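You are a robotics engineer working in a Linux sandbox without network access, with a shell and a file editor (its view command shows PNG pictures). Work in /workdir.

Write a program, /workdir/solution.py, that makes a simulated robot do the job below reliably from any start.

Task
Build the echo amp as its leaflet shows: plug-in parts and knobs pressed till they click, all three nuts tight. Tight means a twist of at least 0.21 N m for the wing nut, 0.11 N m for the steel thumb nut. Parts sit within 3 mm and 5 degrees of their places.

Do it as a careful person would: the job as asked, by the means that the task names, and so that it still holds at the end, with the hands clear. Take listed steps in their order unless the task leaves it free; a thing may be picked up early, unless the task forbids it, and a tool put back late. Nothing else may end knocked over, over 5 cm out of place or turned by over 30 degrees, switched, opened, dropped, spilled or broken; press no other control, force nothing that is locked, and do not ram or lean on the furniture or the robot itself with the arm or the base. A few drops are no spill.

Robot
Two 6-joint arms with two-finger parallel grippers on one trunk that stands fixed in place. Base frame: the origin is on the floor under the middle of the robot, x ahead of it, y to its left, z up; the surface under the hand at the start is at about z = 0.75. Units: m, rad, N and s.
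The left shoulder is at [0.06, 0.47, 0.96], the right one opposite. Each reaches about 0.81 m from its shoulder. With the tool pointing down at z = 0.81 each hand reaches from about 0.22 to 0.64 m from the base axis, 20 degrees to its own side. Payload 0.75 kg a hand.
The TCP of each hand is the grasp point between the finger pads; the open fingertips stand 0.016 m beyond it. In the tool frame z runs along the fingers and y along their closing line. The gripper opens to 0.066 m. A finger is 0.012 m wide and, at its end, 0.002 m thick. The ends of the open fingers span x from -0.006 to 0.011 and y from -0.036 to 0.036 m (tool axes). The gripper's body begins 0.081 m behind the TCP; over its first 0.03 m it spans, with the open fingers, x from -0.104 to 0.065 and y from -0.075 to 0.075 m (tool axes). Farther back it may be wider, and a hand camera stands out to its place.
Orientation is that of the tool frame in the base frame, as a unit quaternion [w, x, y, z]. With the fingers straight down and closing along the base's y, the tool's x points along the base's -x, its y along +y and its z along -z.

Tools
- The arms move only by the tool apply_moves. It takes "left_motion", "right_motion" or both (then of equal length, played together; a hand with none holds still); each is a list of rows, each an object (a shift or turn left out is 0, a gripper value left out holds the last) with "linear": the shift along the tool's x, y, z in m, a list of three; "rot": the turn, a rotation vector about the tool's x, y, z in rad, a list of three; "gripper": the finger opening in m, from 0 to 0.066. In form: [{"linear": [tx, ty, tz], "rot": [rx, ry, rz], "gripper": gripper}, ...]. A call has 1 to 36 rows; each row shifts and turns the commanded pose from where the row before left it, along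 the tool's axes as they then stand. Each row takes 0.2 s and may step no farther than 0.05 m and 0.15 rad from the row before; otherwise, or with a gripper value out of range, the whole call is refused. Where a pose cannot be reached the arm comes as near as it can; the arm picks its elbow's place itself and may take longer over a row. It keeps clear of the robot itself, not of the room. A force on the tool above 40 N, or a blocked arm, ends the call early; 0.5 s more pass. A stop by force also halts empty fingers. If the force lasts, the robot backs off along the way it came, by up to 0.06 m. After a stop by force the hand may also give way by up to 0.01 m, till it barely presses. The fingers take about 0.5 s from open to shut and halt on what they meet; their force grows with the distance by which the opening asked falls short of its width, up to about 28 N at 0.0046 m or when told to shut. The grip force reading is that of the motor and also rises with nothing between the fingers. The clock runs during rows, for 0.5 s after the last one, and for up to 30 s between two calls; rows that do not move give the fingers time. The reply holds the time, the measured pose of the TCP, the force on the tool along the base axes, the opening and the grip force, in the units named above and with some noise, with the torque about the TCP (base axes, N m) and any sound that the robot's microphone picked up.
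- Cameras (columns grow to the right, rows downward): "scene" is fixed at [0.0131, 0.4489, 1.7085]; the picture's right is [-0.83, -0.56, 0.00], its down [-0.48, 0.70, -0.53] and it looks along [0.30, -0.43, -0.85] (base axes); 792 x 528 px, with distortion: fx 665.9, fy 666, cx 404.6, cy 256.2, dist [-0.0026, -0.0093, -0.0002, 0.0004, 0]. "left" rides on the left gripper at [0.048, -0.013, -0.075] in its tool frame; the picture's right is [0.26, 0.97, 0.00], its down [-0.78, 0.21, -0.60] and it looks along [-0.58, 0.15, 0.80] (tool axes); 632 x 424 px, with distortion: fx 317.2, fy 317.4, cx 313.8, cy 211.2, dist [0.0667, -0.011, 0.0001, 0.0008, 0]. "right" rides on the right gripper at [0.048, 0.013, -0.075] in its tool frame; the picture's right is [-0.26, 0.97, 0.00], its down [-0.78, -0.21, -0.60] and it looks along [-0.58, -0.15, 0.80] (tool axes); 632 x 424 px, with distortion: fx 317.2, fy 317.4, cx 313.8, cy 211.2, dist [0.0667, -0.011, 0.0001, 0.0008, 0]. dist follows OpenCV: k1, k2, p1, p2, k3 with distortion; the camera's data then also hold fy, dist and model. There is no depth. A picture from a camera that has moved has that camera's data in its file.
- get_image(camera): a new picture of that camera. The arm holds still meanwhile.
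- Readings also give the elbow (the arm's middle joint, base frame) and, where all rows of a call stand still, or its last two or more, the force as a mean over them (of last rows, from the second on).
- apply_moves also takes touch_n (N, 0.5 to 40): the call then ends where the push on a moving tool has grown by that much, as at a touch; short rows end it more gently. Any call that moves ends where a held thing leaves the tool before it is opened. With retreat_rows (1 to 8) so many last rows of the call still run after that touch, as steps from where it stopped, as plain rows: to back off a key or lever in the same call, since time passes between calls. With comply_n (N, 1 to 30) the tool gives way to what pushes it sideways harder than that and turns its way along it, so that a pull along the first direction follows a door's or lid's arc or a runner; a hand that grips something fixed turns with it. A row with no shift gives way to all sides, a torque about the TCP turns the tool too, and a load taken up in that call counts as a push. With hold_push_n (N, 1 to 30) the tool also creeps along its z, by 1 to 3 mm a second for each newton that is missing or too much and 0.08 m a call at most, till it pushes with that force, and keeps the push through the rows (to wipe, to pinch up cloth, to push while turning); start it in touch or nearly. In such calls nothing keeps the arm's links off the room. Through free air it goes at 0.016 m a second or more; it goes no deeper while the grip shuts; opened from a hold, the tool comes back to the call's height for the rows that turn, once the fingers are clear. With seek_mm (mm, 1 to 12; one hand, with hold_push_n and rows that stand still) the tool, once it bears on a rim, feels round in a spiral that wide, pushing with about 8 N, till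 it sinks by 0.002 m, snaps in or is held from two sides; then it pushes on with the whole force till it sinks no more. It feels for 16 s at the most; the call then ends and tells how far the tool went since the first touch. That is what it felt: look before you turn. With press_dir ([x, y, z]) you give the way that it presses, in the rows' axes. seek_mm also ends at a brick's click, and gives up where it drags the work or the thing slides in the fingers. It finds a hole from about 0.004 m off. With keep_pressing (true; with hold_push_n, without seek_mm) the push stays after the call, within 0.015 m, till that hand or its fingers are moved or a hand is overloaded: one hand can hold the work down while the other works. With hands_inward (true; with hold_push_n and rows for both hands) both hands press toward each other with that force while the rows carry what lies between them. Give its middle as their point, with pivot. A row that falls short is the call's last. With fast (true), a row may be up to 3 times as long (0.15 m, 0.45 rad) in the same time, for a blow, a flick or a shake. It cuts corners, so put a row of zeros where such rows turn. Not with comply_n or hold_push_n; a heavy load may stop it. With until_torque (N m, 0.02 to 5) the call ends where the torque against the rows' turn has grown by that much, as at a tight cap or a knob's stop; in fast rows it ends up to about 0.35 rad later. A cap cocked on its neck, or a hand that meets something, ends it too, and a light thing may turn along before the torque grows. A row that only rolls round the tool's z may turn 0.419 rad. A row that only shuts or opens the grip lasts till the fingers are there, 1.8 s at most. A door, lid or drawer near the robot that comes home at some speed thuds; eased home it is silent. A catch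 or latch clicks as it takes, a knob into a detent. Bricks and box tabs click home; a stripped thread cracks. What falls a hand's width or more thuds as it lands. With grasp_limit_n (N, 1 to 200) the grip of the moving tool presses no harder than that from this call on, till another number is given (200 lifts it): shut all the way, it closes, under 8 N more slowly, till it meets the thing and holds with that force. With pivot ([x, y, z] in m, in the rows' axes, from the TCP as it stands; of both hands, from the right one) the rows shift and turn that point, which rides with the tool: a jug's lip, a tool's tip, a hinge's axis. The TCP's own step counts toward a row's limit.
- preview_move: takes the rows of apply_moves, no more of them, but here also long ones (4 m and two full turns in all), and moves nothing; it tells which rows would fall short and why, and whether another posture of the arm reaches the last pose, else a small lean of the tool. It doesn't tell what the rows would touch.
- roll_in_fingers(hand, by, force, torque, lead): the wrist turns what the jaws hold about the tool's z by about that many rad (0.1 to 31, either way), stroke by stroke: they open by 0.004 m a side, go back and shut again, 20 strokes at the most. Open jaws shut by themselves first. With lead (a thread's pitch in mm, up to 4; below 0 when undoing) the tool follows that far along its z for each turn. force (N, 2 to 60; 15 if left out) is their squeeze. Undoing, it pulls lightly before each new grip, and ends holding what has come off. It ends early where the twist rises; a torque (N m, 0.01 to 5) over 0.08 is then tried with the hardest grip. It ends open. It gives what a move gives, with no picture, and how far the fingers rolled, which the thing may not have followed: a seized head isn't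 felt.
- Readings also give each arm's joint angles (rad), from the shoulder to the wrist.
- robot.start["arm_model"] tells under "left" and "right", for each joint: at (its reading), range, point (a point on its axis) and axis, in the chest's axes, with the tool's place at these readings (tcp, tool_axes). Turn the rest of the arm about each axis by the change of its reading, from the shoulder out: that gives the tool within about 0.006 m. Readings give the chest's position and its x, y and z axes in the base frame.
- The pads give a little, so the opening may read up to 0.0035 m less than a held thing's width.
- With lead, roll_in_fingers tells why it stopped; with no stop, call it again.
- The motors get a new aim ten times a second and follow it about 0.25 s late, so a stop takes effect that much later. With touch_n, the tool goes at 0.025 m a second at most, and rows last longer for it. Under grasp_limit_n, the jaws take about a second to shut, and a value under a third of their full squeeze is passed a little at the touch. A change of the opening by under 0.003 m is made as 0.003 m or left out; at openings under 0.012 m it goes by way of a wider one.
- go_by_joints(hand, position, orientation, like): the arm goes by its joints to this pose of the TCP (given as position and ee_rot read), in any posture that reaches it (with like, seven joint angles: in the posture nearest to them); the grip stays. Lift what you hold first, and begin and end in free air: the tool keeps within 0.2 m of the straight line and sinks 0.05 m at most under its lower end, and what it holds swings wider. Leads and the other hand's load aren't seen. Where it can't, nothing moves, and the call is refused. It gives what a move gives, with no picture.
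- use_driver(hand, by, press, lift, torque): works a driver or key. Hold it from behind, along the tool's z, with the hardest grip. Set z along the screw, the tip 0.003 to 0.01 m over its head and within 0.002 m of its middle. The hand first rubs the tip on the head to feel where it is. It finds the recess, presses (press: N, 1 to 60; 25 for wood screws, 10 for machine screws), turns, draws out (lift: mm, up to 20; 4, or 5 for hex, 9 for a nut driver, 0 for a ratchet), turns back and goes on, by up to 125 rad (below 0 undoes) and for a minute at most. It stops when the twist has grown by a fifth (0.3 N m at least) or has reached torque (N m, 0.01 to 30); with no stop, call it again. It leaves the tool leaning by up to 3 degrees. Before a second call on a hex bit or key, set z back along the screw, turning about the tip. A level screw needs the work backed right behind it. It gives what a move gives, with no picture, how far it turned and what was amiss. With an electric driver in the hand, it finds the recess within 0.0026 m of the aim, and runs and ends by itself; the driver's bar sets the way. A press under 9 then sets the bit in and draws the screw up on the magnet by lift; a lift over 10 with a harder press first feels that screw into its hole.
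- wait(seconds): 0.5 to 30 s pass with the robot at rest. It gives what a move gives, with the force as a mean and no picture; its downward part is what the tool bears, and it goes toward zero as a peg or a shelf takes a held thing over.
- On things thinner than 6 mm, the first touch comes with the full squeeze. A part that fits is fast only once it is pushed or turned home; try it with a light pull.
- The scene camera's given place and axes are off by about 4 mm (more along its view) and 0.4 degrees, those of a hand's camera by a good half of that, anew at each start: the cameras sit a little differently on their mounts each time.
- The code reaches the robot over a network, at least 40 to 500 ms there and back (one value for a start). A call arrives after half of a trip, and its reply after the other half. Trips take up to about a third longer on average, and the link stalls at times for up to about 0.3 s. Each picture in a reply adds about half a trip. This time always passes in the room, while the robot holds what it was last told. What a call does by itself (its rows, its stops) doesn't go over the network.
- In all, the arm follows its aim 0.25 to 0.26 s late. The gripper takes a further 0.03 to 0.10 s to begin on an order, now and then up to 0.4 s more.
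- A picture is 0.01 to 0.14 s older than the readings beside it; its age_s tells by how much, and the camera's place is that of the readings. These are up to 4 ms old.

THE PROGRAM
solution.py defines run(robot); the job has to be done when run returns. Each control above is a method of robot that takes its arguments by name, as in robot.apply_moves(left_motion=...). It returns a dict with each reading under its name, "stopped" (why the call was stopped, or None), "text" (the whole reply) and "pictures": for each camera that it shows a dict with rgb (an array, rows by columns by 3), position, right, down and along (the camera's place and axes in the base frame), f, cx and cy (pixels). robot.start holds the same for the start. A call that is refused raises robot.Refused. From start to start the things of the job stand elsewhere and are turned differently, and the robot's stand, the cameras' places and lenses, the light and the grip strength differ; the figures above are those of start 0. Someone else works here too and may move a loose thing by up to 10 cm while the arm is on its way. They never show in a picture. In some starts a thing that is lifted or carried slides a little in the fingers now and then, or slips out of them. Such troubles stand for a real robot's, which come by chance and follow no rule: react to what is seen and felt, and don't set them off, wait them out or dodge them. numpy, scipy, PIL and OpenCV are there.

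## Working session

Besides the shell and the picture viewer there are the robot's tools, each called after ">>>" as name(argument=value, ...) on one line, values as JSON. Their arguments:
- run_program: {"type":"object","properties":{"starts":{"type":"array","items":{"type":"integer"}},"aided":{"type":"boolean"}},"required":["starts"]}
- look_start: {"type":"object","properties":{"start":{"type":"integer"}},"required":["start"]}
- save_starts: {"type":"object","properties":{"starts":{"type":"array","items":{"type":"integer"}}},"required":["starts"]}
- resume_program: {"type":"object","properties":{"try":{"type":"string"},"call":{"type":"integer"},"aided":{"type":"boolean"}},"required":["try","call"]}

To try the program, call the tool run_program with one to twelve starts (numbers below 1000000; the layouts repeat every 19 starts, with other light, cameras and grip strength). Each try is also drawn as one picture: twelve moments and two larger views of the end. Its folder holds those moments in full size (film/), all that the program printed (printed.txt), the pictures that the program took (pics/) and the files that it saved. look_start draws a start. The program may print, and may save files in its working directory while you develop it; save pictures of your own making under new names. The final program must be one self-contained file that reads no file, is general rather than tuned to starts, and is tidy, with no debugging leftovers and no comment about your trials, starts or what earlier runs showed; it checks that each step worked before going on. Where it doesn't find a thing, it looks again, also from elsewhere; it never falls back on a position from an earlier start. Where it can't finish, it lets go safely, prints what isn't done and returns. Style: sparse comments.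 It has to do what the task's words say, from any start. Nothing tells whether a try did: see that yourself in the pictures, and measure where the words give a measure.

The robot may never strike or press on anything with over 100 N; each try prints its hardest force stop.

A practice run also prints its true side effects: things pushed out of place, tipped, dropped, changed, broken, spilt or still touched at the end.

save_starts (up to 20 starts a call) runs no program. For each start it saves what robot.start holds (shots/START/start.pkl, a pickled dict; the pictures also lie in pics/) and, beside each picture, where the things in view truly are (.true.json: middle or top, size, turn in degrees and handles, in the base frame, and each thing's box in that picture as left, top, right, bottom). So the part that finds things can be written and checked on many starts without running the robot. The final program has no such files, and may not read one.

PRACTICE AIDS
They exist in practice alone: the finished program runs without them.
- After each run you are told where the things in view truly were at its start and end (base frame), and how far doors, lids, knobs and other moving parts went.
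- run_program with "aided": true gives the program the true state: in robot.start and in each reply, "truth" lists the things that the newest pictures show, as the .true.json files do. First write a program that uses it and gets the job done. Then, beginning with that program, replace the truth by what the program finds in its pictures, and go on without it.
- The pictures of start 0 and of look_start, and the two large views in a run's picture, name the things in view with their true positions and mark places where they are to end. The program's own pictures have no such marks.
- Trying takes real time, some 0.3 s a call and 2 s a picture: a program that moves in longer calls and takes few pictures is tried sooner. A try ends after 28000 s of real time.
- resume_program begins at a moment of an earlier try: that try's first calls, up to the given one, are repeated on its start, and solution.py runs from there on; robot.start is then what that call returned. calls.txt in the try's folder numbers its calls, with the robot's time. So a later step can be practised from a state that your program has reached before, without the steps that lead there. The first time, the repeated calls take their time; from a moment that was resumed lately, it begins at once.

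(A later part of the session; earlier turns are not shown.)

```bash
cd /workdir; cat dev/src/p1_geom.py dev/src/p2_parts.py
```

```text
"""Builds the echo amp. Lengths are in mm, angles in rad, poses are 4 x 4 matrices."""
import itertools

import cv2
import numpy as np
from scipy.linalg import block_diag
from scipy.spatial import ConvexHull
from scipy.spatial.transform import Rotation

DEG = np.pi / 180
X, Y, Z = 0, 1, 2
UP = np.array([0.0, 0.0, 1.0])
TABLE_Z = 750.0
HANDS = ("left", "right")


class Failed(Exception):
    """A step did not work out."""


# ---------------------------------------------------------------- geometry

def norm(v):
    return np.sqrt((np.asarray(v, float) ** 2).sum(-1))


def unit(v):
    v = np.asarray(v, float)
    return v / np.maximum(norm(v), 1e-12)[..., None]


def wrap(angle, period=2 * np.pi):
    return (angle + period / 2) % period - period / 2


def turn(vector):
    return cv2.Rodrigues(np.asarray(vector, float))[0]


def turn_vector(R):
    return Rotation.from_matrix(R).as_rotvec()


def about(axis, angle):
    angle = np.asarray(angle, float)
    i, j = (axis + 1) % 3, (axis + 2) % 3
    R = np.zeros(angle.shape + (3, 3))
    R[..., axis, axis] = 1
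    R[..., i, i] = R[..., j, j] = np.cos(angle)
    R[..., j, i], R[..., i, j] = np.sin(angle), -np.sin(angle)
    return R


def skew(v):
    return np.array([[0, -v[2], v[1]], [v[2], 0, -v[0]], [-v[1], v[0], 0]])


def pose(p=(0, 0, 0), R=np.eye(3)):
    T = np.zeros(np.broadcast_shapes(np.shape(p)[:-1], np.shape(R)[:-2]) + (4, 4))
    T[..., :3, :3], T[..., :3, 3], T[..., 3, 3] = R, p, 1
    return T


def spin(angle):
    return pose(R=about(Z, angle))


def inverse(T):
    return pose(-T[:3, :3].T @ T[:3, 3], T[:3, :3].T)


def apply(T, points):
    return np.asarray(points, float) @ T[:3, :3].T + T[:3, 3]


def shifted(T, shift):
    return pose(T[..., :3, 3] + shift, T[..., :3, :3])


def raised(T, height):
    return shifted(T, height * UP)


def nudged(T, twist):
    """T shifted by twist[:3] and turned about its own origin by twist[3:], both in outer axes."""
    return pose(T[:3, 3] + twist[:3], turn(twist[3:]) @ T[:3, :3])


def twist_between(A, B):
    return np.r_[B[:3, 3] - A[:3, 3], turn_vector(B[:3, :3] @ A[:3, :3].T)]


def lever(origin, point):
    """Maps a twist about origin to the same twist about point."""
    A = np.eye(6)
    A[:3, 3:] = -skew(np.asarray(point) - origin)
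    return A


def spread(shift, angle):
    """Covariance of a twist from deviations in mm and degrees."""
    return np.diag(np.r_[np.ones(3) * shift, np.ones(3) * angle * DEG] ** 2)


def yaw_of(T):
    return np.arctan2(T[1, 0], T[0, 0])


def tilt_of(T):
    return np.arccos(np.clip(T[..., 2, 2], -1, 1))


class Shape:
    """A body made of convex solids, with sample points on its edges."""

    PLANES = 8

    def __init__(self, step):
        self.step = step
        self.solids, self.edges, self.drums = [], [], []

    def count(self, length):
        return max(1, int(round(length / self.step)))

    def line(self, a, b):
        a, b = np.array(a, float), np.array(b, float)
        n = self.count(norm(b - a))
        share = (np.arange(n)[:, None] + 0.7) / (n + 0.4)
        self.edges.append(np.c_[a + share * (b - a), np.tile(unit(b - a), (n, 1))])

    def circle(self, x, y, z, r):
        a = np.linspace(0, 2 * np.pi, max(10, self.count(2 * np.pi * r)), endpoint=False)
        c, s = np.cos(a), np.sin(a)
        self.edges.append(np.c_[x + r * c, y + r * s, z + 0 * a, -s, c, 0 * a])

    def add(self, planes, corners, colour, drum=(0, 0, 1e4, 0)):
        planes = np.array(planes, float)
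        planes = planes[np.arange(self.PLANES) % len(planes)]
        corners = np.array(corners, float)
        self.solids.append((planes, drum, colour, corners.min(0), corners.max(0)))

    def box(self, x, y, width, depth, z0, z1, colour, edges=True):
        low, high = (x - width / 2, y - depth / 2, z0), (x + width / 2, y + depth / 2, z1)
        planes = np.r_[np.c_[np.eye(3), high], -np.c_[np.eye(3), low]]
        corners = np.array(list(itertools.product(*zip(low, high))))
        self.add(planes, corners, colour)
        for i, bit in itertools.product(range(8), (1, 2, 4)):
            if edges and not i & bit and (z1 - z0 > 0.5 or i & 1):
                self.line(corners[i], corners[i | bit])

    def drum(self, x, y, r, z0, z1, colour, bore=0, rims=(0, 1), sides=True):
        corners = [(x - r, y - r, z0), (x + r, y + r, z1)]
        self.add([(0, 0, 1, z1), (0, 0, -1, -z0)], corners, colour, (x, y, r, bore))
        for end in rims:
            self.circle(x, y, (z0, z1)[end], r)
        if bore:
            self.circle(x, y, z1, bore)
        if sides:
            n = self.count(z1 - z0)
            self.drums += [(x, y, z0 + (k + 0.7) / (n + 0.4) * (z1 - z0), r) for k in range(n)]

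    def spot(self, x, y, r, z, colour):
        self.drum(x, y, r, z, z + 0.02, colour, rims=(1,), sides=False)

    def frame(self, x, y, width, depth, wall, z0, z1, colour):
        for s in (-1, 1):
            self.box(x + s * (width - wall) / 2, y, wall, depth, z0, z1, colour, False)
            self.box(x, y + s * (depth - wall) / 2, width, wall, z0, z1, colour, False)
        for inset, z in itertools.product((0, wall), (z0, z1)):
            ring = [(x + i * (width / 2 - inset), y + j * (depth / 2 - inset), z)
                    for i, j in ((-1, -1), (1, -1), (1, 1), (-1, 1))]
            for k in range(4):
                self.line(ring[k - 1], ring[k])
                if z == z0 and not inset:
                    self.line(ring[k], (*ring[k][:2], z1))

    def wedge(self, corners, colour):
        planes = np.unique(ConvexHull(corners).equations.round(6), axis=0)
        self.add(planes * (1, 1, 1, -1), corners, colour)

    def done(self):
        planes, drums, colours, low, high = (np.array(a, float) for a in zip(*self.solids))
        self.planes, self.tubes, self.colours, self.lows, self.highs = planes, drums, colours, low, high
        self.centres, self.radii = (low + high) / 2, norm(high - low) / 2
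        self.low, self.high = low.min(0), high.max(0)
        self.middle, self.radius = (self.low + self.high) / 2, norm(self.high - self.low) / 2
        self.edges = np.vstack(self.edges) if self.edges else np.zeros((0, 6))
        self.drums = np.array(self.drums, float).reshape(-1, 4)
        return self

    def outline(self, eye):
        """Edge points and their tangents, with the drums' silhouettes as seen from eye."""
        rows = [self.edges]
        to_eye = eye[:2] - self.drums[:, :2]
        bearing = np.arctan2(to_eye[:, 1], to_eye[:, 0])
        half = np.arccos(np.minimum(self.drums[:, 3] / np.maximum(norm(to_eye), 1e-6), 1))
        for a in (bearing - half, bearing + half):
            points = self.drums[:, :3] + self.drums[:, 3:] * np.c_[np.cos(a), np.sin(a), 0 * a]
            rows.append(np.c_[points, np.tile(UP, (len(a), 1))])
        rows = np.vstack(rows)
        return rows[:, :3], rows[:, 3:]

    def cast(self, eye, rays):
        """First hits of unit rays: which rays, how far, on which solid, with which normal."""
        offset = self.centres - eye
        along = rays @ offset.T
        i, j = np.nonzero((offset ** 2).sum(1) - along ** 2 < self.radii ** 2)
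        d, planes, rows = rays[i], self.planes[j], np.arange(len(i))
        rate = np.einsum("pkc,pc->pk", planes[..., :3], d) + 1e-12
        t = (self.planes[..., 3] - self.planes[..., :3] @ eye)[j] / rate
        entries = np.where(rate < 0, t, -np.inf)
        first = entries.argmax(1)
        enter, leave = entries[rows, first], np.where(rate > 0, t, np.inf).min(1)
        normal = planes[rows, first, :3]
        start, flat = eye[:2] - self.tubes[j, :2], d[:, :2]
        a, b = (flat ** 2).sum(1) + 1e-12, (start * flat).sum(1)
        base = b * b - a * (start ** 2).sum(1)
        outer, inner = (np.sqrt(np.maximum(base + a * self.tubes[j, k] ** 2, 0)) for k in (2, 3))
        on_side = (-b - outer) / a > enter
        enter, leave = np.maximum(enter, (-b - outer) / a), np.minimum(leave, (-b + outer) / a)
        in_bore = np.abs(enter * a + b) < inner
        enter = np.where(in_bore, (-b + inner) / a, enter)
        radial = unit(np.c_[start + enter[:, None] * flat, 0 * a])
        normal = np.where(in_bore[:, None], -radial, np.where(on_side[:, None], radial, normal))
        hit = np.nonzero((enter < leave) & (enter > 0))[0]
        hit = hit[np.lexsort((enter[hit], i[hit]))]
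        hit = hit[np.diff(i[hit], prepend=-1) > 0]
        return i[hit], enter[hit], j[hit], normal[hit]


# ---------------------------------------------------------------- the kit

# Colours are red, green, blue and the finish: 1 mirrors its surroundings, -1 is rounded and shows no creases.
BENCH = (215, 202, 172, 0)
BLACK = (45, 44, 44, 0)
SLATE = (70, 70, 74, 0)
WHITE = (235, 230, 222, 0)
STEEL = (175, 175, 172, 1)
PLATE = (150, 155, 160, 1)
SILVER = (190, 192, 190, 1)
BORE = (75, 70, 55, 0)
BRASS = (190, 140, 45, 0)
COPPER = (190, 95, 35, -1)
GREEN = (50, 125, 70, 0)
POT = (55, 125, 92, 0)
BLUE = (60, 110, 210, 0)
NAVY = (52, 66, 125, 0)
RED = (205, 60, 52, 0)
BROWN = (185, 125, 60, 0)
ORANGE = (250, 160, 60, 0)
YELLOW = (225, 200, 50, 0)

POST = (-62, 30)
STUDS = [(-88, -16), (88, -16)]
SHAFTS = [(x, -46) for x in (-57, -19, 19, 57)]
SOCKETS = {"sink": (2, 18.3, 44.3, 18.4, BLACK), "relay": (40.5, 14.3, 20.5, 23.3, BLACK),
           "blue": (-12, -9.65, 11.6, 30.6, BLUE), "red": (14, -9.65, 11.6, 30.6, RED),
           "fuse": (39, -9.65, 23.6, 9.7, WHITE)}
CAP_SOCKETS = [(-40, 13.35), (-40, -10.65)]


def chassis_shape():
    s = Shape(3.0)
    s.box(0, 0, 207, 138.6, 6.6, 7, PLATE)
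    s.frame(0, 0, 200, 132, 2.4, 7, 13.1, PLATE)
    s.step = 1.5
    for i, j in itertools.product((-1, 0, 1), (-1, 1)):
        s.drum(34 + 53 * i, 30 + 22 * j, 4, 7, 17.1, WHITE)
    for i in (-1, 1):
        s.drum(34 + 53 * i, 8, 1.85, 17.1, 21.5, WHITE, rims=())
        s.drum(71 * i, -40, 1.85, 30, 34, WHITE, rims=())
    for i in (-1, 0, 1):
        s.box(71 * i, -46, 7.9, 23.9, 7, 30, WHITE)
    for x, y in STUDS:
        s.drum(x, y, 3.8, 7, 59.6, BRASS)
        s.drum(x, y, 2.45, 59.6, 72, STEEL, rims=())
    s.drum(*POST, 8.05, 7, 25, BLACK, rims=(0,))
    s.drum(*POST, 4.5, 25, 31, BLACK, rims=(), sides=False)
    s.drum(*POST, 2.85, 31, 53, STEEL, rims=())
    return s.done()


def main_shape():
    s = Shape(2.0)
    s.box(0, 0, 116, 55.8, 0, 1.6, GREEN)
    for i in (-1, 1):
        s.spot(53 * i, -22, 2.05, 1.6, SILVER)
    for x, y in CAP_SOCKETS:
        s.drum(x, y, 10.6, 1.6, 6.4, BLACK, bore=8.25)
    for x, y, width, depth, colour in SOCKETS.values():
        s.frame(x, y, width, depth, 2, 1.6, 6.4, colour)
    return s.done()


def tone_shape():
    s = Shape(2.0)
    s.box(0, 0, 152, 26, 0, 1.6, BROWN)
    for i in (-1, 1):
        s.spot(71 * i, 6, 2.25, 1.6, SILVER)
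    for x, _ in SHAFTS:
        s.box(x, 0, 13.5, 13.5, 1.6, 11.4, POT)
        s.drum(x, 0, 3, 11.4, 45, STEEL)
    s.box(0, 9.4, 14, 5, 1.6, 7.6, WHITE)
    return s.done()


def hood_shape():
    s = Shape(4.0)
    s.box(0, 0, 205, 137.2, 0, 54, NAVY)
    s.step = 1.5
    for x, y in SHAFTS:
        s.spot(x, y, 4.7, 54, (12, 12, 14, 1))
    for x, y in STUDS:
        s.spot(x, y, 3.55, 54, (12, 12, 14, 1))
    for i in (-1, 1):
        s.drum(42 * i, 6, 4.6, 54, 76, STEEL, rims=(0,))
    s.box(0, 6, 84, 9.2, 79.5, 88.5, STEEL, False)
    return s.done()


def ring_shape():
    s = Shape(2.0)
    s.drum(0, 0, 28, 7, 18, YELLOW)
    s.drum(0, 0, 27.9, 7.1, 21, COPPER, rims=(), sides=False)
    s.drum(0, 0, 27.1, 2.6, 24.2, COPPER, rims=(1,), sides=False)
    s.drum(0, 0, 21, 0, 26, COPPER, rims=(), sides=False)
    return s.done()


def disc_shape():
    s = Shape(1.5)
    s.drum(0, 0, 23, 0, 2, STEEL, rims=(1,), sides=False)
    s.drum(0, 0, 8, 2, 8.7, STEEL)
    s.spot(0, 0, 3.45, 8.7, BORE)
    return s.done()


def wing_shape():
    s = Shape(1.2)
    s.drum(0, 0, 6.5, 0, 9, STEEL)
    s.spot(0, 0, 3.2, 9, BORE)
    for i in (-1, 1):
        s.box(11 * i, 0, 10, 2.4, 3, 13, STEEL)
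    return s.done()


def nut_shape():
    s = Shape(1.2)
    s.drum(0, 0, 7, 0, 10, STEEL)
    s.spot(0, 0, 2.8, 10, BORE)
    return s.done()


def knob_shape():
    s = Shape(1.2)
    s.drum(0, 0, 9.5, 0, 14, BLACK)
    s.drum(0, 0, 8.6, 14, 16, BLACK, rims=(), sides=False)
    s.spot(0, 0, 7.3, 16, SILVER)
    return s.done()


def cap_shape():
    s = Shape(1.2)
    s.drum(0, 0, 8, 0, 26, NAVY)
    s.spot(0, 0, 7, 26, SILVER)
    return s.done()


def relay_shape():
    s = Shape(1.2)
    s.box(0, 0, 15.8, 18.8, 0, 17, ORANGE)
    return s.done()


def fuse_shape():
    s = Shape(1.2)
    s.box(0, 0, 19, 5, 0, 17, YELLOW)
    return s.done()


def sink_shape():
    s = Shape(1.5)
    s.box(0, 0, 40, 14, 0, 32, STEEL)
    return s.done()


def module_shape(colour, chip):
    s = Shape(1.2)
    s.box(0, 0, 7, 26, 0, 8, BLACK)
    s.box(0, 0, 1.6, 24, 8, 31, colour)
    s.box(0, 0, 5, 12, 15, 26, chip)
    return s.done()


def rack_shape():
    s = Shape(3.0)
    s.box(0, 0, 44, 140, 0, 4, SLATE)
    for i in (-1, 0, 1):
        s.frame(0, 45 * i, 36, 16, 3, 4, 8, SLATE)
    return s.done()


def leaflet_shape():
    s = Shape(10.0)
    levels = [[(0.215 * z + back, y, z) for back in (0, 2) for y in (-210, 210)] for z in np.linspace(2, 296, 8)]
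    for low, high in zip(levels, levels[1:]):
        s.wedge(low + high, WHITE)
    for a, b in ((levels[0][0], levels[0][1]), (levels[-1][0], levels[-1][1]),
                 (levels[0][0], levels[-1][0]), (levels[0][1], levels[-1][1])):
        s.line(a, b)
    return s.done()


# A finger's cross sections from its tip back: z, x from and to, and its inner and outer face.
FINGER = [(16, -1.3, 7.5, 0, 2), (-15, -12.5, 15, 3, 15.1), (-45, -26, 29, 3, 27), (-78, -26, 29, 0, 30)]


def finger_shape(side, margin):
    s = Shape(1.5)
    rings = [[(x, side * u, z + margin) for x in (x0 - margin, x1 + margin) for u in (inner, outer + margin)]
             for z, x0, x1, inner, outer in FINGER]
    for near, far in zip(rings, rings[1:]):
        s.wedge(near + far, BLACK)
    for k in (0, 3):
        s.line(rings[0][k], rings[1][k])
    s.line(rings[0][0], rings[0][2])
    return s.done()


PINCH = np.array([3.0, 0.0, 11.0])
DOWN = np.diag([-1.0, 1.0, -1.0])
LEANS = (0, 8, -8, 16, -16, 24, -24, 32, -32)
LYING_LEANS = (90, -90, 78, -78, 66, -66, 40, -50)


class Kind:
    """A sort of part. Each pinch is a point, the heading of the closing line and the width there."""

    def __init__(self, name, shape, turns=1, pinches=(), lies=False, weight=0.0, ahead=3.0):
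        self.name, self.shape, self.weight, self.lies = name, shape, weight, lies
        self.turns = spin(np.arange(turns) * 2 * np.pi / turns)
        self.rests = [np.eye(4)] + ([pose((0, 0, shape.high[Y]), about(X, np.pi / 2))] if lies else [])
        grips = []
        for k, (point, heading, width) in enumerate(pinches):
            for flip in (0, 180)[:2 if turns % 2 else 1]:
                for lean in LEANS + (LYING_LEANS if lies and not k else ()):
                    R = about(Z, (heading + flip - 90) * DEG) @ DOWN @ about(Y, lean * DEG)
                    T = pose(point - R @ (ahead, 0, PINCH[Z]), R)
                    if abs(lean) > 35:
                        side = -np.sign(R[Y, Z])
                        sunk = -shape.high[Y] + 0.8 - (side * apply(T, [(-2, 0, 16), (8, 0, 16)])[:, Y]).min()
                        T = shifted(T, (0, side * max(sunk, 0), 0))
                    grips.append((T, width))
        self.grips = np.array([T for T, _ in grips])
        self.widths = np.array([width for _, width in grips])


CHASSIS = Kind("chassis", chassis_shape(), 1, [((0, -46, 22), 0, 8), ((0, -46, 22), 90, 24)])
RING = Kind("ring transformer", ring_shape(), 24, [((0, 0, 13), 0, 56)], weight=2.0)
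DISC = Kind("clamp disc", disc_shape(), 24, [((0, 0, 7.8), 0, 16)])
WING = Kind("wing nut", wing_shape(), 2, [((0, 0, 8), 90, 13)], ahead=1.0)
TONE = Kind("tone board", tone_shape(), 1, [((x, 0, 8), 90, 13.5) for x in (-19, 19)])
MAIN = Kind("main board", main_shape(), 1, [((0, 0, 2.5), 90, 56)])
CAP = Kind("capacitor", cap_shape(), 24, [((0, 0, 17), 0, 16)], lies=True)
RELAY = Kind("relay", relay_shape(), 2, [((0, 0, 12), 0, 15.8), ((0, 0, 12), 90, 18.8)])
FUSE = Kind("fuse", fuse_shape(), 2, [((0, 0, 12), 0, 19), ((0, 0, 12), 90, 5)], lies=True)
SINK = Kind("heat sink", sink_shape(), 2, [((0, 0, 21), 0, 40), ((0, 0, 24), 90, 14)], lies=True)
BLUE_MODULE = Kind("blue module", module_shape(BLUE, BLACK), 2, [((0, 0, 22), 0, 5), ((0, 0, 24), 90, 24)])
RED_MODULE = Kind("red module", module_shape(RED, SILVER), 2, [((0, 0, 22), 0, 5), ((0, 0, 24), 90, 24)])
HOOD = Kind("hood", hood_shape(), 1, [((0, 6, 83), 90, 9)], weight=2.5)
NUT = Kind("thumb nut", nut_shape(), 24, [((0, 0, 6.5), 0, 14)], ahead=1.0)
KNOB = Kind("knob", knob_shape(), 24, [((0, 0, 9), 0, 19)])
RACK = Kind("rack", rack_shape(), 2)
LEAFLET = Kind("leaflet", leaflet_shape())
```

```bash
cd /workdir; cat dev/src/p3_vision.py dev/src/p4_filter.py
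```

```text
# ---------------------------------------------------------------- seeing

class Lens:
    def __init__(self, picture):
        self.focal = np.array([picture["f"], picture.get("fy", picture["f"])], float)
        self.centre = np.array([picture["cx"], picture["cy"]], float)
        self.dist = np.array(picture.get("dist", np.zeros(5)), float)
        self.size = np.array(picture["rgb"].shape[1::-1])

    def bend(self, n):
        k1, k2, p1, p2, k3 = self.dist
        x, y = n[..., 0], n[..., 1]
        r2 = np.minimum(x * x + y * y, 3.0)
        gain = 1 + r2 * (k1 + r2 * (k2 + r2 * k3))
        return np.stack([x * gain + 2 * p1 * x * y + p2 * (r2 + 2 * x * x),
                         y * gain + 2 * p2 * x * y + p1 * (r2 + 2 * y * y)], -1)

    def project(self, points):
        return self.bend(points[..., :2] / np.maximum(points[..., 2:], 1.0)) * self.focal + self.centre

    def rays(self, pixels):
        target = (np.asarray(pixels, float) - self.centre) / self.focal
        n = target
        for _ in range(4):
            n = n + target - self.bend(n)
        return unit(np.concatenate([n, np.ones_like(n[..., :1])], -1))

    def inside(self, pixels, margin=2):
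        return ((pixels > margin) & (pixels < self.size - 1 - margin)).all(-1)


def sample(image, pixels):
    pixels = np.asarray(pixels, np.float32)
    return cv2.remap(image, pixels[..., 0], pixels[..., 1], cv2.INTER_LINEAR, borderMode=cv2.BORDER_CONSTANT)


class Fit:
    """A pose found in a picture, with what the picture alone tells about it."""

    def __init__(self, T, info=None, pull=None, share=0.0, count=0):
        self.T, self.share, self.count = T, share, count
        self.info = np.zeros((6, 6)) if info is None else info
        self.pull = np.zeros(6) if pull is None else pull


class View:
    """A picture, the pose of its camera and the bodies (shape, pose) of the hand that took it."""

    def __init__(self, picture, camera, own=()):
        self.lens, self.camera, self.own = Lens(picture), camera, list(own)
        self.image = np.asarray(picture["rgb"], np.float32)
        self.slopes = [cv2.Scharr(self.image, -1, dx, 1 - dx, scale=1 / 32) for dx in (1, 0)]

    def project(self, points):
        return self.lens.project(apply(inverse(self.camera), points))

    def rays(self, pixels):
        return self.lens.rays(pixels) @ self.camera[:3, :3].T

    def on_level(self, pixels, z):
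        rays, eye = self.rays(pixels), self.camera[:3, 3]
        return eye + rays * (z - eye[2]) / np.minimum(rays[..., 2:], -1e-3)

    def shows(self, point, radius=0.0):
        local = apply(inverse(self.camera), point)
        return local[Z] > 20 and self.lens.inside(self.lens.project(local), -radius * self.lens.focal[0] / local[Z])

    def hand_bodies(self):
        return [(shape, self.camera @ T) for shape, T in self.own]

    def render(self, rays, bodies):
        """Along each ray: the distance, the index of the body (-1 for the table) and its colour."""
        eye = self.camera[:3, 3]
        depth, index = np.full(len(rays), 1e5), np.full(len(rays), -1)
        colour = np.tile(np.array(BENCH, float), (len(rays), 1))
        for k, (shape, T) in enumerate(bodies):
            offset = apply(T, shape.middle) - eye
            near = np.nonzero(offset @ offset - (rays @ offset) ** 2 < shape.radius ** 2)[0]
            if len(near):
                i, t, solid, normal = shape.cast(apply(inverse(T), eye), rays[near] @ T[:3, :3])
                front = t < depth[near[i]]
                i = near[i[front]]
                depth[i], index[i], colour[i] = t[front], k, shape.colours[solid[front]]
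                colour[i, :3] *= np.where(colour[i, 3] < 0, 0.9, 0.76 + 0.24 * normal[front] @ T[2, :3])[:, None]
        return depth, index, colour

    def normals(self, points, tangents):
        pixels = self.project(points)
        step = self.project(points + 0.1 * tangents) - pixels
        return pixels, unit(step[:, ::-1] * (1, -1)), 10 * norm(step)

    def edges(self, shape, T, others, most=700):
        """The shape's visible edge points with the step in colour that is expected across them."""
        eye = self.camera[:3, 3]
        local, tangents = shape.outline(apply(inverse(T), eye))
        points = apply(T, local)
        pixels, normals, scale = self.normals(points, tangents @ T[:3, :3].T)
        lot = np.arange(len(points)) * 0.6180339887 % 1
        ahead = (points - eye) @ self.camera[:3, 2] > 20
        keep = np.nonzero(ahead & self.lens.inside(pixels) & (lot < scale * shape.step / 2.5))[0]
        bodies = [(shape, T)] + list(others) + self.hand_bodies()
        depth = self.render(unit(points[keep] - eye), bodies)[0]
        keep = keep[depth > norm(points[keep] - eye) - 0.6]
        keep = keep[np.argsort(lot[keep])[:most]]
        sides = pixels[keep] + normals[keep] * np.array([1.0, -1.0])[:, None, None]
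        depth, index, colour = self.render(self.rays(sides.reshape(-1, 2)), bodies)
        depth, index, colour = depth.reshape(2, -1), index.reshape(2, -1), colour.reshape(2, -1, 4)
        step = colour[0, :, :3] - colour[1, :, :3]
        shiny = colour[..., 3].max(0) > 0
        hidden = ((index > 0) & (depth < norm(points[keep] - eye) - 2)).any(0)
        good = (norm(step) > 8) & ~hidden
        sure = np.where(shiny | (norm(step) < 45), 0, 1)[:, None] * unit(step)
        self.kept = keep[good]
        return local[keep[good]], tangents[keep[good]], sure[good]

    def response(self, pixels, normals, sure):
        """Strength of the expected edge at pixels (edges by places by 2)."""
        slope = sum(sample(s, pixels) * n[:, None, None] for s, n in zip(self.slopes, normals.T.astype(np.float32)))
        size = np.sqrt(np.einsum("npc,npc->np", slope, slope))
        signed = np.einsum("npc,nc->np", slope, sure.astype(np.float32))
        return np.where(sure.any(1)[:, None], np.maximum(1.4 * signed - 0.4 * size, 0), size)

    def best_shift(self, pixels, normals, sure, reach):
        """The shift in the picture, within reach pixels, under which the edges match best."""
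        pick = np.arange(0, len(pixels), max(1, len(pixels) // 110))
        pixels, normals, sure = pixels[pick], normals[pick], sure[pick]
        steps = np.arange(-reach, reach + 0.1, 1.5 if reach < 25 else 2.0)
        shifts = np.stack(np.meshgrid(steps, steps), -1).reshape(-1, 2)
        shifts = shifts[norm(shifts) <= reach]
        spots = pixels[:, None] + shifts
        strength = self.response(spots, normals, sure)
        across = self.response(spots, normals[:, ::-1] * (1, -1), 0 * sure)
        strength = np.maximum(strength - 0.6 * across, 0)
        score = (strength / (strength + 8)).mean(0) * (1 - 0.1 * (norm(shifts) / reach) ** 2)
        return shifts[score.argmax()], score.max()

    def jacobian(self, points, origin):
        """How pixels move under a twist about origin."""
        local = apply(inverse(self.camera), points)
        n = local[:, :2] / local[:, 2:]
        axes = self.camera[:3, :3].T
        scale = self.lens.focal * (1 + 2 * self.lens.dist[0] * (n ** 2).sum(1, keepdims=True)) / local[:, 2:]
        by_shift = (axes[:2] - n[..., None] * axes[2]) * scale[..., None]
        return np.concatenate([by_shift, np.cross((points - origin)[:, None], by_shift)], 2)

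    def track(self, shape, prior, cov, others=(), reach=0, start=None):
        """Fits the shape's edges to the picture; cov is the covariance of a twist away from prior."""
        T = prior if start is None else start
        stiffness = np.linalg.inv(cov + spread(0.01, 0.005))
        fit = Fit(T)
        for radius in ([0] if reach else []) + [4.0, 2.5, 1.6]:
            if radius != 1.6:
                local, tangents, sure = self.edges(shape, T, others, 700 if radius == 2.5 else 300)
            if len(local) < 8:
                return Fit(T)
            points = apply(T, local)
            pixels, normals, _ = self.normals(points, tangents @ T[:3, :3].T)
            J = self.jacobian(points, T[:3, 3])
            away = twist_between(prior, T)
            if not radius:
                shift, _ = self.best_shift(pixels, normals, sure, reach)
                J = J.reshape(-1, 6) / np.sqrt(len(local))
                want = np.tile(shift, len(local)) / np.sqrt(len(local))
                T = nudged(T, np.linalg.solve(J.T @ J + stiffness, J.T @ want - stiffness @ away))
                continue
            J = np.einsum("nc,ncj->nj", normals, J)
            offsets = np.arange(-radius - 0.5, radius + 0.6, 0.5)
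            strength = self.response(pixels[:, None] + offsets[:, None] * normals[:, None], normals, sure)
            left, mid, right = strength[:, :-2], strength[:, 1:-1], strength[:, 2:]
            peaks = np.where((mid >= left) & (mid > right), mid / (mid + 8), 0)
            places = offsets[1:-1] + 0.25 * (right - left) / np.maximum(2 * mid - left - right, 1e-3)
            twist, rows = np.zeros(6), np.arange(len(local))
            for width in np.linspace(radius, 0.35 * radius, 5):
                miss = places - (J @ twist)[:, None]
                merit = peaks ** 2 / (1 + (miss / width) ** 2) ** 2
                best = merit.argmax(1)
                weight, found = 2 * merit[rows, best], np.where(peaks[rows, best] > 0, places[rows, best], 0)
                info, pull = J.T @ (J * weight[:, None]), J.T @ (weight * found)
                twist = np.linalg.solve(info + stiffness, pull - stiffness @ away)
            T = nudged(T, twist)
            matched = (np.abs(found - J @ twist) < 1.0) & (peaks[rows, best] > 0.3)
            fit = Fit(T, info, pull - info @ twist, matched.mean(), int(matched.sum()))
            fit.debug = (self.kept, pixels + normals * found[:, None], normals, weight, matched)
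        return fit


# ---------------------------------------------------------------- knowing where things are

class Filter:
    """One Kalman filter over the errors of the arms and the poses of all things."""

    def __init__(self):
        self.cov, self.frames = np.zeros((0, 0)), []

    def add(self, frame, cov):
        first = len(self.cov)
        self.cov = block_diag(self.cov, cov)
        self.frames.append(frame)
        return slice(first, len(self.cov))

    def doubt(self, H):
        return H @ self.cov @ H.T

    def update(self, H, info, pull):
        """Takes in a measurement of H @ state, given as information matrix and vector."""
        cross = self.cov @ H.T
        gain = cross @ np.linalg.inv(np.eye(len(H)) + info @ H @ cross)
        self.cov = self.cov - gain @ info @ cross.T
        self.cov = (self.cov + self.cov.T) / 2
        step = gain @ pull
        for frame in self.frames:
            frame.correct(step[frame.slot])

    def remap(self, slot, rows, noise):
        """The state in slot becomes rows @ state, plus noise."""
        F = np.eye(len(self.cov))
        F[slot] = rows
        self.cov = F @ self.cov @ F.T
        self.cov[slot, slot] += noise


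class Frame:
    """A pose that rides on a parent frame, or stands in the room."""

    def __init__(self, kalman, parent, local, cov):
        self.kalman, self.parent, self.local = kalman, parent, local
        self.slot = kalman.add(self, cov)

    @property
    def T(self):
        return self.parent.T @ self.local if self.parent else self.local

    @property
    def place(self):
        return self.T[:3, 3]

    def axes(self):
        return np.kron(np.eye(2), self.parent.T[:3, :3] if self.parent else np.eye(3))

    def jacobian(self):
        J = np.zeros((6, len(self.kalman.cov)))
        if self.parent:
            J = lever(self.parent.place, self.place) @ self.parent.jacobian()
        J[:, self.slot] += self.axes()
        return J

    def against(self, other, point=None):
        """How the state moves this frame as seen from the other: a twist about point, in room axes."""
        point = self.place if point is None else point
        J = lever(self.place, point) @ self.jacobian()
        return J - lever(other.place, point) @ other.jacobian() if other else J

    def correct(self, step):
        self.local = nudged(self.local, step)

    def attach(self, parent):
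        rows, T = self.against(parent), self.T
        self.parent, self.local = parent, inverse(parent.T) @ T if parent else T
        self.kalman.remap(self.slot, self.axes().T @ rows, 0)

    def reset(self, parent, local, cov):
        self.parent, self.local = parent, local
        self.kalman.remap(self.slot, 0, cov)

    def loosen(self, cov):
        """Adds doubt, given in room axes."""
        self.kalman.cov[self.slot, self.slot] += self.axes().T @ cov @ self.axes()
```

```bash
cd /workdir; cat dev/src/p5_arm.py dev/src/p6_room.py
```

```text
# ---------------------------------------------------------------- the arms

UPPER_ARM = np.array([59.55, 0.0, 300.0])
FOREARM, HAND_LENGTH = 300.0, 199.7
LOWEST = np.array([-3.0, -1.7, 0.0, -3.0, 0.25, -3.0])
HIGHEST = np.array([3.0, 1.2, 3.05, 3.0, 2.17, 3.0])
STRETCH = norm(UPPER_ARM) + FOREARM
WOBBLE = spread(0.25, 0.06)
HOP = 12.0
SWAY = 0.02
# A joint trails its aim by the sag, and by the friction band against its motion.
SAG = np.array([0, -18, -8, 0, 0, 0]) * 1e-3
BAND = np.array([2.5, 14, 9, 5, 5, 4]) * 1e-3
STIFFNESS = np.array([43, 265, 106, 10.4, 37, 10.4]) * 1e3


def chain(q):
    """Tool poses from the shoulder for joint angles (..., 6), with the joints' points and axes."""
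    waist = about(Z, q[..., 0])
    fore = waist @ about(Y, q[..., 1] + q[..., 2])
    rolled = fore @ about(Z, q[..., 3])
    hand = rolled @ about(Y, q[..., 4]) @ about(Z, q[..., 5])
    elbow = waist @ about(Y, q[..., 1]) @ UPPER_ARM
    wrist = elbow + FOREARM * fore[..., Z]
    points = np.stack([0 * elbow, 0 * elbow, elbow, wrist, wrist, wrist], -2)
    axes = np.stack([waist[..., Z], waist[..., Y], waist[..., Y], fore[..., Z], rolled[..., Y], hand[..., Z]], -2)
    return pose(wrist + HAND_LENGTH * hand[..., Z], hand), points, axes


def joints_for(T):
    """Joint angles for tool poses from the shoulder, and the reach to spare (below 0: out of reach)."""
    wrist = T[..., :3, 3] - HAND_LENGTH * T[..., :3, Z]
    upper, bend = norm(UPPER_ARM), np.arctan2(UPPER_ARM[X], UPPER_ARM[Z])
    elbow = np.arccos(np.clip((norm(wrist) ** 2 - upper ** 2 - FOREARM ** 2) / (2 * upper * FOREARM), -1, 1))
    waist = np.arctan2(wrist[..., Y], wrist[..., X])
    shoulder = np.arctan2(norm(wrist[..., :2]), wrist[..., Z]) - bend
    shoulder = shoulder - np.arctan2(FOREARM * np.sin(elbow), upper + FOREARM * np.cos(elbow))
    M = np.swapaxes(about(Z, waist) @ about(Y, shoulder + elbow + bend), -1, -2) @ T[..., :3, :3]
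    q = np.stack([waist, shoulder, elbow + bend, np.arctan2(M[..., 1, 2], M[..., 0, 2]),
                  np.arccos(np.clip(M[..., 2, 2], -1, 1)), np.arctan2(M[..., 2, 1], -M[..., 2, 0])], -1)
    return q, np.minimum(STRETCH - norm(wrist), 200 * np.minimum(q - LOWEST, HIGHEST - q).min(-1))


def trail(motion):
    return SAG + BAND * np.tanh(motion / 0.006)


def camera_pose(picture):
    u, _, vt = np.linalg.svd(np.array([picture[k] for k in ("right", "down", "along")], float).T)
    return pose(1000 * np.array(picture["position"], float), u @ vt)


class Arm(Frame):
    """An arm as the frame of its tool. Its state: joint offsets, joint sag and what those leave unexplained."""

    def __init__(self, robot, kalman, name):
        self.robot, self.kalman, self.name, self.parent = robot, kalman, name, None
        start = robot.start
        model, chest = start["arm_model"][name], 1000 * np.array(start["chest position"])
        self.shoulder = 1000 * np.array(model["point"][1]) + chest.round()
        self.signs = np.array([-1, 1, 1, -1, 1, -1]) if name == "left" else np.ones(6)
        self.state = np.zeros(18)
        sag = np.array([0, 0.08, 0.2, 0.5, 0.5, 0]) * DEG
        self.slot = kalman.add(self, block_diag(np.eye(6) * (1.5 * DEG) ** 2, np.diag(sag ** 2), WOBBLE))
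        self.load, self.held, self.opening = 0.0, None, 66.0
        self.read, self.q, self.lead, self.offset = None, None, np.zeros(6), np.zeros(6)
        self.take_in(start)
        self.read = pose(1000 * np.array(model["tcp"]) + chest.round(), Rotation.from_matrix(
            np.array(model["tool_axes"]).T).as_matrix())
        self.mount = inverse(self.read) @ camera_pose(start["pictures"][name])
        self.aim = self.exact_joints()
        self.camera = Frame(kalman, self, self.mount, spread(2.5, 0.25))
        self.refresh()

    def take_in(self, reply):
        w, x, y, z = reply[f"{self.name}_ee_rot"]
        self.reply = reply
        self.q = np.array(reply[f"{self.name}_joint angles"])[[0, 1, 3, 4, 5, 6]] * self.signs
        self.gap = 1000 * reply[f"{self.name}_finger_gap"]
        self.force = np.array(reply[f"{self.name}_contact_force"])
        self.moved_to(pose(1000 * np.array(reply[f"{self.name}_position"]), Rotation.from_quat([x, y, z, w]).as_matrix()))

    def moved_to(self, read):
        if self.read is not None:
            step = twist_between(self.read, read)
            self.forget(norm(step[:3]) / 150 + norm(step[3:]) / 1.5)
        self.read = read
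        self.refresh()

    def forget(self, amount):
        kept, last = np.exp(-amount), slice(self.slot.stop - 6, self.slot.stop)
        self.state[12:] *= kept
        self.kalman.cov[last] *= kept
        self.kalman.cov[:, last] *= kept
        self.kalman.cov[last, last] += (1 - kept ** 2) * WOBBLE

    def torques(self, q):
        T, points, axes = chain(q)
        masses = [(points[2], 9, 2), (points[3], 6, 3), (apply(T, (-20, 0, -85)), 6, 6), (T[:3, 3], self.load, 6)]
        return sum(weight / 1000 * (axes * np.cross(at - points, -UP)).sum(1) * (np.arange(6) < carriers)
                   for at, weight, carriers in masses)

    def bend(self, q):
        return self.state[:6] + self.state[6:12] * self.torques(q)

    def twists(self, q):
        T, points, axes = chain(q)
        return np.c_[np.cross(axes, T[:3, 3] - points), axes].T

    def refresh(self):
        unread = inverse(chain(self.q)[0]) @ shifted(self.read, -self.shoulder)
        self.local = nudged(shifted(chain(self.q + self.bend(self.q))[0] @ unread, self.shoulder), self.state[12:])

    def jacobian(self):
        J, twists = np.zeros((6, len(self.kalman.cov))), self.twists(self.q + self.bend(self.q))
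        J[:, self.slot] = np.c_[twists, twists * self.torques(self.q), np.eye(6)]
        return J

    def correct(self, step):
        self.state += step
        self.refresh()

    def exact_joints(self):
        """The joint readings, made finer by the pose reading."""
        weight = np.r_[np.full(3, 1 / 0.04), np.full(3, 1 / 6e-4)]
        J = self.twists(self.q) * weight[:, None]
        miss = twist_between(shifted(chain(self.q)[0], self.shoulder), self.read) * weight
        return self.q + np.linalg.solve(J.T @ J + np.eye(6) / 3e-4 ** 2, J.T @ miss)

    def spare_reach(self, T):
        return joints_for(shifted(T, -self.shoulder))[1]

    def joints(self, T):
        """The joint readings at which the tool truly has this pose."""
        q = joints_for(shifted(nudged(T, -self.state[12:]), -self.shoulder))[0]
        return q - self.bend(q)

    def call(self, control, **arguments):
        reply = getattr(self.robot, control)(**arguments)
        self.take_in(reply)
        if reply["stopped"]:
            self.aim = self.exact_joints()
        return reply

    def follow(self, path, opening=None, **options):
        """Plays joint aims as rows, one after another. Returns the last reply."""
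        aims = [self.aim]
        for q in path:
            fine = chain(np.linspace(aims[-1], q, 21))[0]
            shift, swing = norm(np.diff(fine[:, :3, 3], axis=0)), norm(np.diff(fine[:, :3, :3], axis=0)).max(1)
            count = int(max(20 * shift.max() / 46, 20 * swing.max() / 0.12, np.abs(q - aims[-1]).max() / 0.14)) + 1
            aims += list(np.linspace(aims[-1], q, count + 1)[1:])
        poses = chain(np.array(aims))[0]
        steps = [inverse(a) @ b for a, b in zip(poses, poses[1:])]
        self.opening = self.opening if opening is None else opening
        rows = [{"linear": (s[:3, 3] / 1000).tolist(), "rot": turn_vector(s[:3, :3]).tolist(),
                 "gripper": self.opening / 1000} for s in steps]
        for first in range(0, len(rows), 36):
            self.aim = aims[min(first + 36, len(rows))]
            reply = self.call("apply_moves", **{f"{self.name}_motion": rows[first:first + 36]}, **options)
            if reply["stopped"]:
                break
        return reply

    def grip(self, opening, **options):
        return self.follow([self.aim], opening, **options)

    def line(self, A, B, pace=25.0):
        """Joint angles along a straight way from one true pose to another."""
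        step = twist_between(A, B)
        count = int(max(norm(step[:3]) / pace, norm(step[3:]) / 0.1)) + 1
        return [self.joints(nudged(A, step * (k + 1) / count)) for k in range(count)]

    def go(self, q):
        """One smooth move of the joints to these aims."""
        T = shifted(chain(q)[0], self.shoulder)
        x, y, z, w = Rotation.from_matrix(T[:3, :3]).as_quat()
        before, self.aim = self.aim, q
        try:
            return self.call("go_by_joints", hand=self.name, position=(T[:3, 3] / 1000).tolist(),
                             orientation=[w, x, y, z], like=np.insert(q * self.signs, 2, 0).tolist())
        except self.robot.Refused:
            self.aim = before
            return self.follow([q, q])

    def reach(self, T):
        q = self.joints(T)
        return self.go(q + self.lead + trail(q - self.exact_joints()))

    def land(self, T, learn=0.5):
        """Comes down to T from a hop in which all joints move. They trail alike each time, so it learns."""
        q = self.joints(T)
        sway = SWAY * np.array([1, 0, 0, -norm((T[:3, 3] - self.shoulder)[:2]) / HAND_LENGTH, 0, 2.5])
        up = self.joints(raised(T, HOP)) + sway
        self.go(up + self.lead + trail(up - q))
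        self.offset = self.lead + trail(q - up)
        self.go(q + self.offset)
        self.lead = self.lead + learn * np.clip(q - self.exact_joints(), -0.006, 0.006)

    def sink(self, depth):
        """Goes on straight down after a landing."""
        q = self.aim - self.offset
        return self.go(joints_for(raised(chain(q)[0], -depth))[0] + self.offset)

    def lean_on(self, force, point):
        """Leads the joints so that the tool, where it stands, bears on this point with this force."""
        wrench = np.r_[force, np.cross(point - self.place, force)]
        return self.twists(self.q).T @ wrench / STIFFNESS

    def rise(self, height):
        start, short = self.T, 0.0
        for _ in range(int(height / 40) + 4):
            if self.place[Z] > start[Z, 3] + height - 3:
                return
            part = min(height, self.place[Z] - start[Z, 3] + 40)
            self.reach(raised(start, part + short))
            short = np.clip(short + start[Z, 3] + part - self.place[Z], 0, 15)

    def picture(self):
        picture = self.robot.get_image(camera=self.name)["pictures"][self.name]
        self.moved_to(camera_pose(picture) @ inverse(self.mount))
        return picture


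# ---------------------------------------------------------------- room to move

def skin(near, far, pace):
    """Points on the sides of a frustum between two rectangles (z, x from, x to, y from, y to)."""
    points = []
    for z, x0, x1, y0, y1 in np.linspace(near, far, int(abs(far[0] - near[0]) / pace) + 2):
        points += [(x, y, z) for x in np.linspace(x0, x1, int((x1 - x0) / pace) + 2) for y in (y0, y1)]
        points += [(x, y, z) for y in np.linspace(y0, y1, int((y1 - y0) / pace) + 2)[1:-1] for x in (x0, x1)]
    return np.array(points)


def block(x0, x1, y0, y1, z0, z1, pace=11):
    axes = [np.linspace(a, b, int((b - a) / pace) + 2) for a, b in ((x0, x1), (y0, y1))]
    return np.r_[[(x, y, z1) for x in axes[0] for y in axes[1]], skin((z0, x0, x1, y0, y1), (z1, x0, x1, y0, y1), 22)]


TIP_POINTS = skin((16, -3, 9, 0, 2.3), (-15, -13, 16, 0, 15.5), 3.5)
SHANK_POINTS = np.r_[skin(FINGER[1], FINGER[2], 7), skin(FINGER[2], FINGER[3], 12)]
BODY_POINTS = np.r_[block(-20, 32, -75, 75, -110, -78), block(40, 66, -27, 27, -95, -68),
                    block(-104, -60, -22, 22, -135, -88), block(-40, 40, -40, 40, -230, -110, 40)]
TIGHT, EASY, WIDE = (1, 3, 7), (4, 8, 14), (14, 14, 22)


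class Room:
    """A height map of the table and what stands on it, also grown sideways by some margins."""

    CORNER, SIZE = np.array([100, -900]), (850, 1700)

    def __init__(self, ground, bodies):
        self.maps = {0: ground.copy()}
        for shape, T in bodies:
            for low, high, tube in zip(shape.lows, shape.highs, shape.tubes):
                corners = np.array(list(itertools.product(*zip(low, high))))
                if tube[2] < 1e3:
                    rim = tube[:2] + tube[2] * about(Z, np.arange(12) * np.pi / 6)[:, :2, X]
                    corners = np.array([(*p, z) for p in rim for z in (low[Z], high[Z])])
                self.stamp(self.maps[0], apply(T, corners))
        grown = self.maps[0]
        for margin in range(1, max(WIDE) + 1):
            grown = cv2.dilate(grown, cv2.getStructuringElement(cv2.MORPH_CROSS if margin % 2 == 0 else cv2.MORPH_RECT, (3, 3)))
            if margin in TIGHT + EASY + WIDE:
                self.maps[margin] = grown

    @classmethod
    def stamp(cls, heights, points):
        cells = np.clip((points[:, :2] - cls.CORNER).round().astype(np.int32), 0, np.array(cls.SIZE) - 1)
        low, high = cells.min(0), cells.max(0) + 1
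        mask = np.zeros(high - low, np.uint8)
        cv2.fillConvexPoly(mask, cv2.convexHull(np.ascontiguousarray((cells - low)[:, ::-1])), 1)
        patch = heights[low[0]:high[0], low[1]:high[1]]
        np.maximum(patch, mask * np.float32(points[:, Z].max()), out=patch)

    def heights(self, points, margin=0):
        i, j = (np.clip((points[..., k] - self.CORNER[k] + 0.5).astype(np.int32), 0, self.SIZE[k] - 1) for k in (0, 1))
        return self.maps[margin][i, j]

    def above(self, poses, points, margin):
        """For each pose, how far the lowest of its points stays above the map."""
        poses = poses.astype(np.float32)
        placed = points.astype(np.float32) @ np.swapaxes(poses[:, :3, :3], 1, 2) + poses[:, None, :3, 3]
        return (placed[..., Z] - self.heights(placed, margin)).min(1)

    def clearance(self, poses, opening, margins):
        """For each tool pose, how far the hand could still sink."""
        least = self.above(poses, BODY_POINTS, margins[2]) - margins[2]
        for points, margin, spare in ((TIP_POINTS, margins[0], -1.5), (SHANK_POINTS, margins[1], margins[1])):
            points = points + (0, opening / 2, 0)
            least = np.minimum(least, self.above(poses, np.r_[points, points * (1, -1, 1)], margin) - spare)
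        return least


def opening_for(width, slack):
    return min(66.0, width + 2 * slack)


def grasp_costs(room, arm, poses, width, lean_cost):
    """How awkward each tool pose is for this arm; infinite where it is out of reach or room."""
    shape, poses = poses.shape[:-2], poses.reshape(-1, 4, 4)
    lean = np.pi - tilt_of(poses)
    spare = np.minimum(arm.spare_reach(poses), arm.spare_reach(raised(poses, 40)) + 2)
    cost = lean_cost * (lean / (16 * DEG)) ** 2 + 2 * np.maximum(1 - spare / 50, 0) ** 2
    cost[(spare < 14) | (lean > 56 * DEG) | (np.abs(poses[:, Z, Y]) > 0.15)] = np.inf
    open_ones = np.nonzero(np.isfinite(cost))[0]
    for slack, margins, fine in ((7, EASY, 1.0), (4, EASY, 2.0), (3, TIGHT, np.inf)):
        if len(open_ones):
            open_ones = open_ones[room.clearance(poses[open_ones], opening_for(width, slack), margins) < 0]
            cost[open_ones] += fine
    return cost.reshape(shape)


def hoisted(arm, T, height, drawn_in):
    """T lifted to a height and drawn toward the shoulder as far as the reach asks, or farther."""
    T = raised(T, max(height - T[Z, 3], 0))
    wrist = apply(T, (0, 0, -HAND_LENGTH)) - arm.shoulder
    most = np.sqrt(max((STRETCH - 15) ** 2 - wrist[Z] ** 2, 1)) - drawn_in
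    return shifted(T, -np.r_[unit(wrist[:2]), 0] * max(norm(wrist[:2]) - most, 0))


def route(room, arm, goal, opening, cargo):
    """Joint angles that lead to the goal over everything; cargo holds points of what the hand carries."""
    start, best = arm.T, (-np.inf, None)
    for height, drawn_in in itertools.product((0, 850, 890, 930, 980, 1040), (0, 120)):
        A, B = hoisted(arm, start, height, drawn_in), hoisted(arm, goal, height, drawn_in)
        if min(arm.spare_reach(A), arm.spare_reach(B)) < -10:
            continue
        a, b = arm.joints(A), arm.joints(B)
        path = arm.line(start, A) + list(np.linspace(a, b, int(np.abs(b - a).max() / 0.04) + 2)) + arm.line(B, goal)
        poses = shifted(chain(np.array(path) + arm.bend(a))[0], arm.shoulder)
        away = np.minimum(*(np.maximum(norm((poses - end)[:, :2, 3]), 100 * norm((poses - end)[:, :3, :3]).max(1))
                            for end in (start, goal)))
        spare = np.inf
        for chosen, margins, rise in ((away > 20, WIDE, 22), ((away > 6) & (away <= 20), EASY, 8)):
            if chosen.any():
                spare = min(spare, room.clearance(poses[chosen], opening, margins).min() - rise)
                if len(cargo):
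                    spare = min(spare, room.above(poses[chosen], cargo, margins[1]).min() - rise)
        if spare > best[0]:
            best = spare, (arm.line(start, A, 40) if A is not start else []) + [a, b] + arm.line(B, goal, 40)
        if spare > 0:
            break
    if best[0] < -15:
        raise Failed("no free way for the arm")
    return best[1]
```

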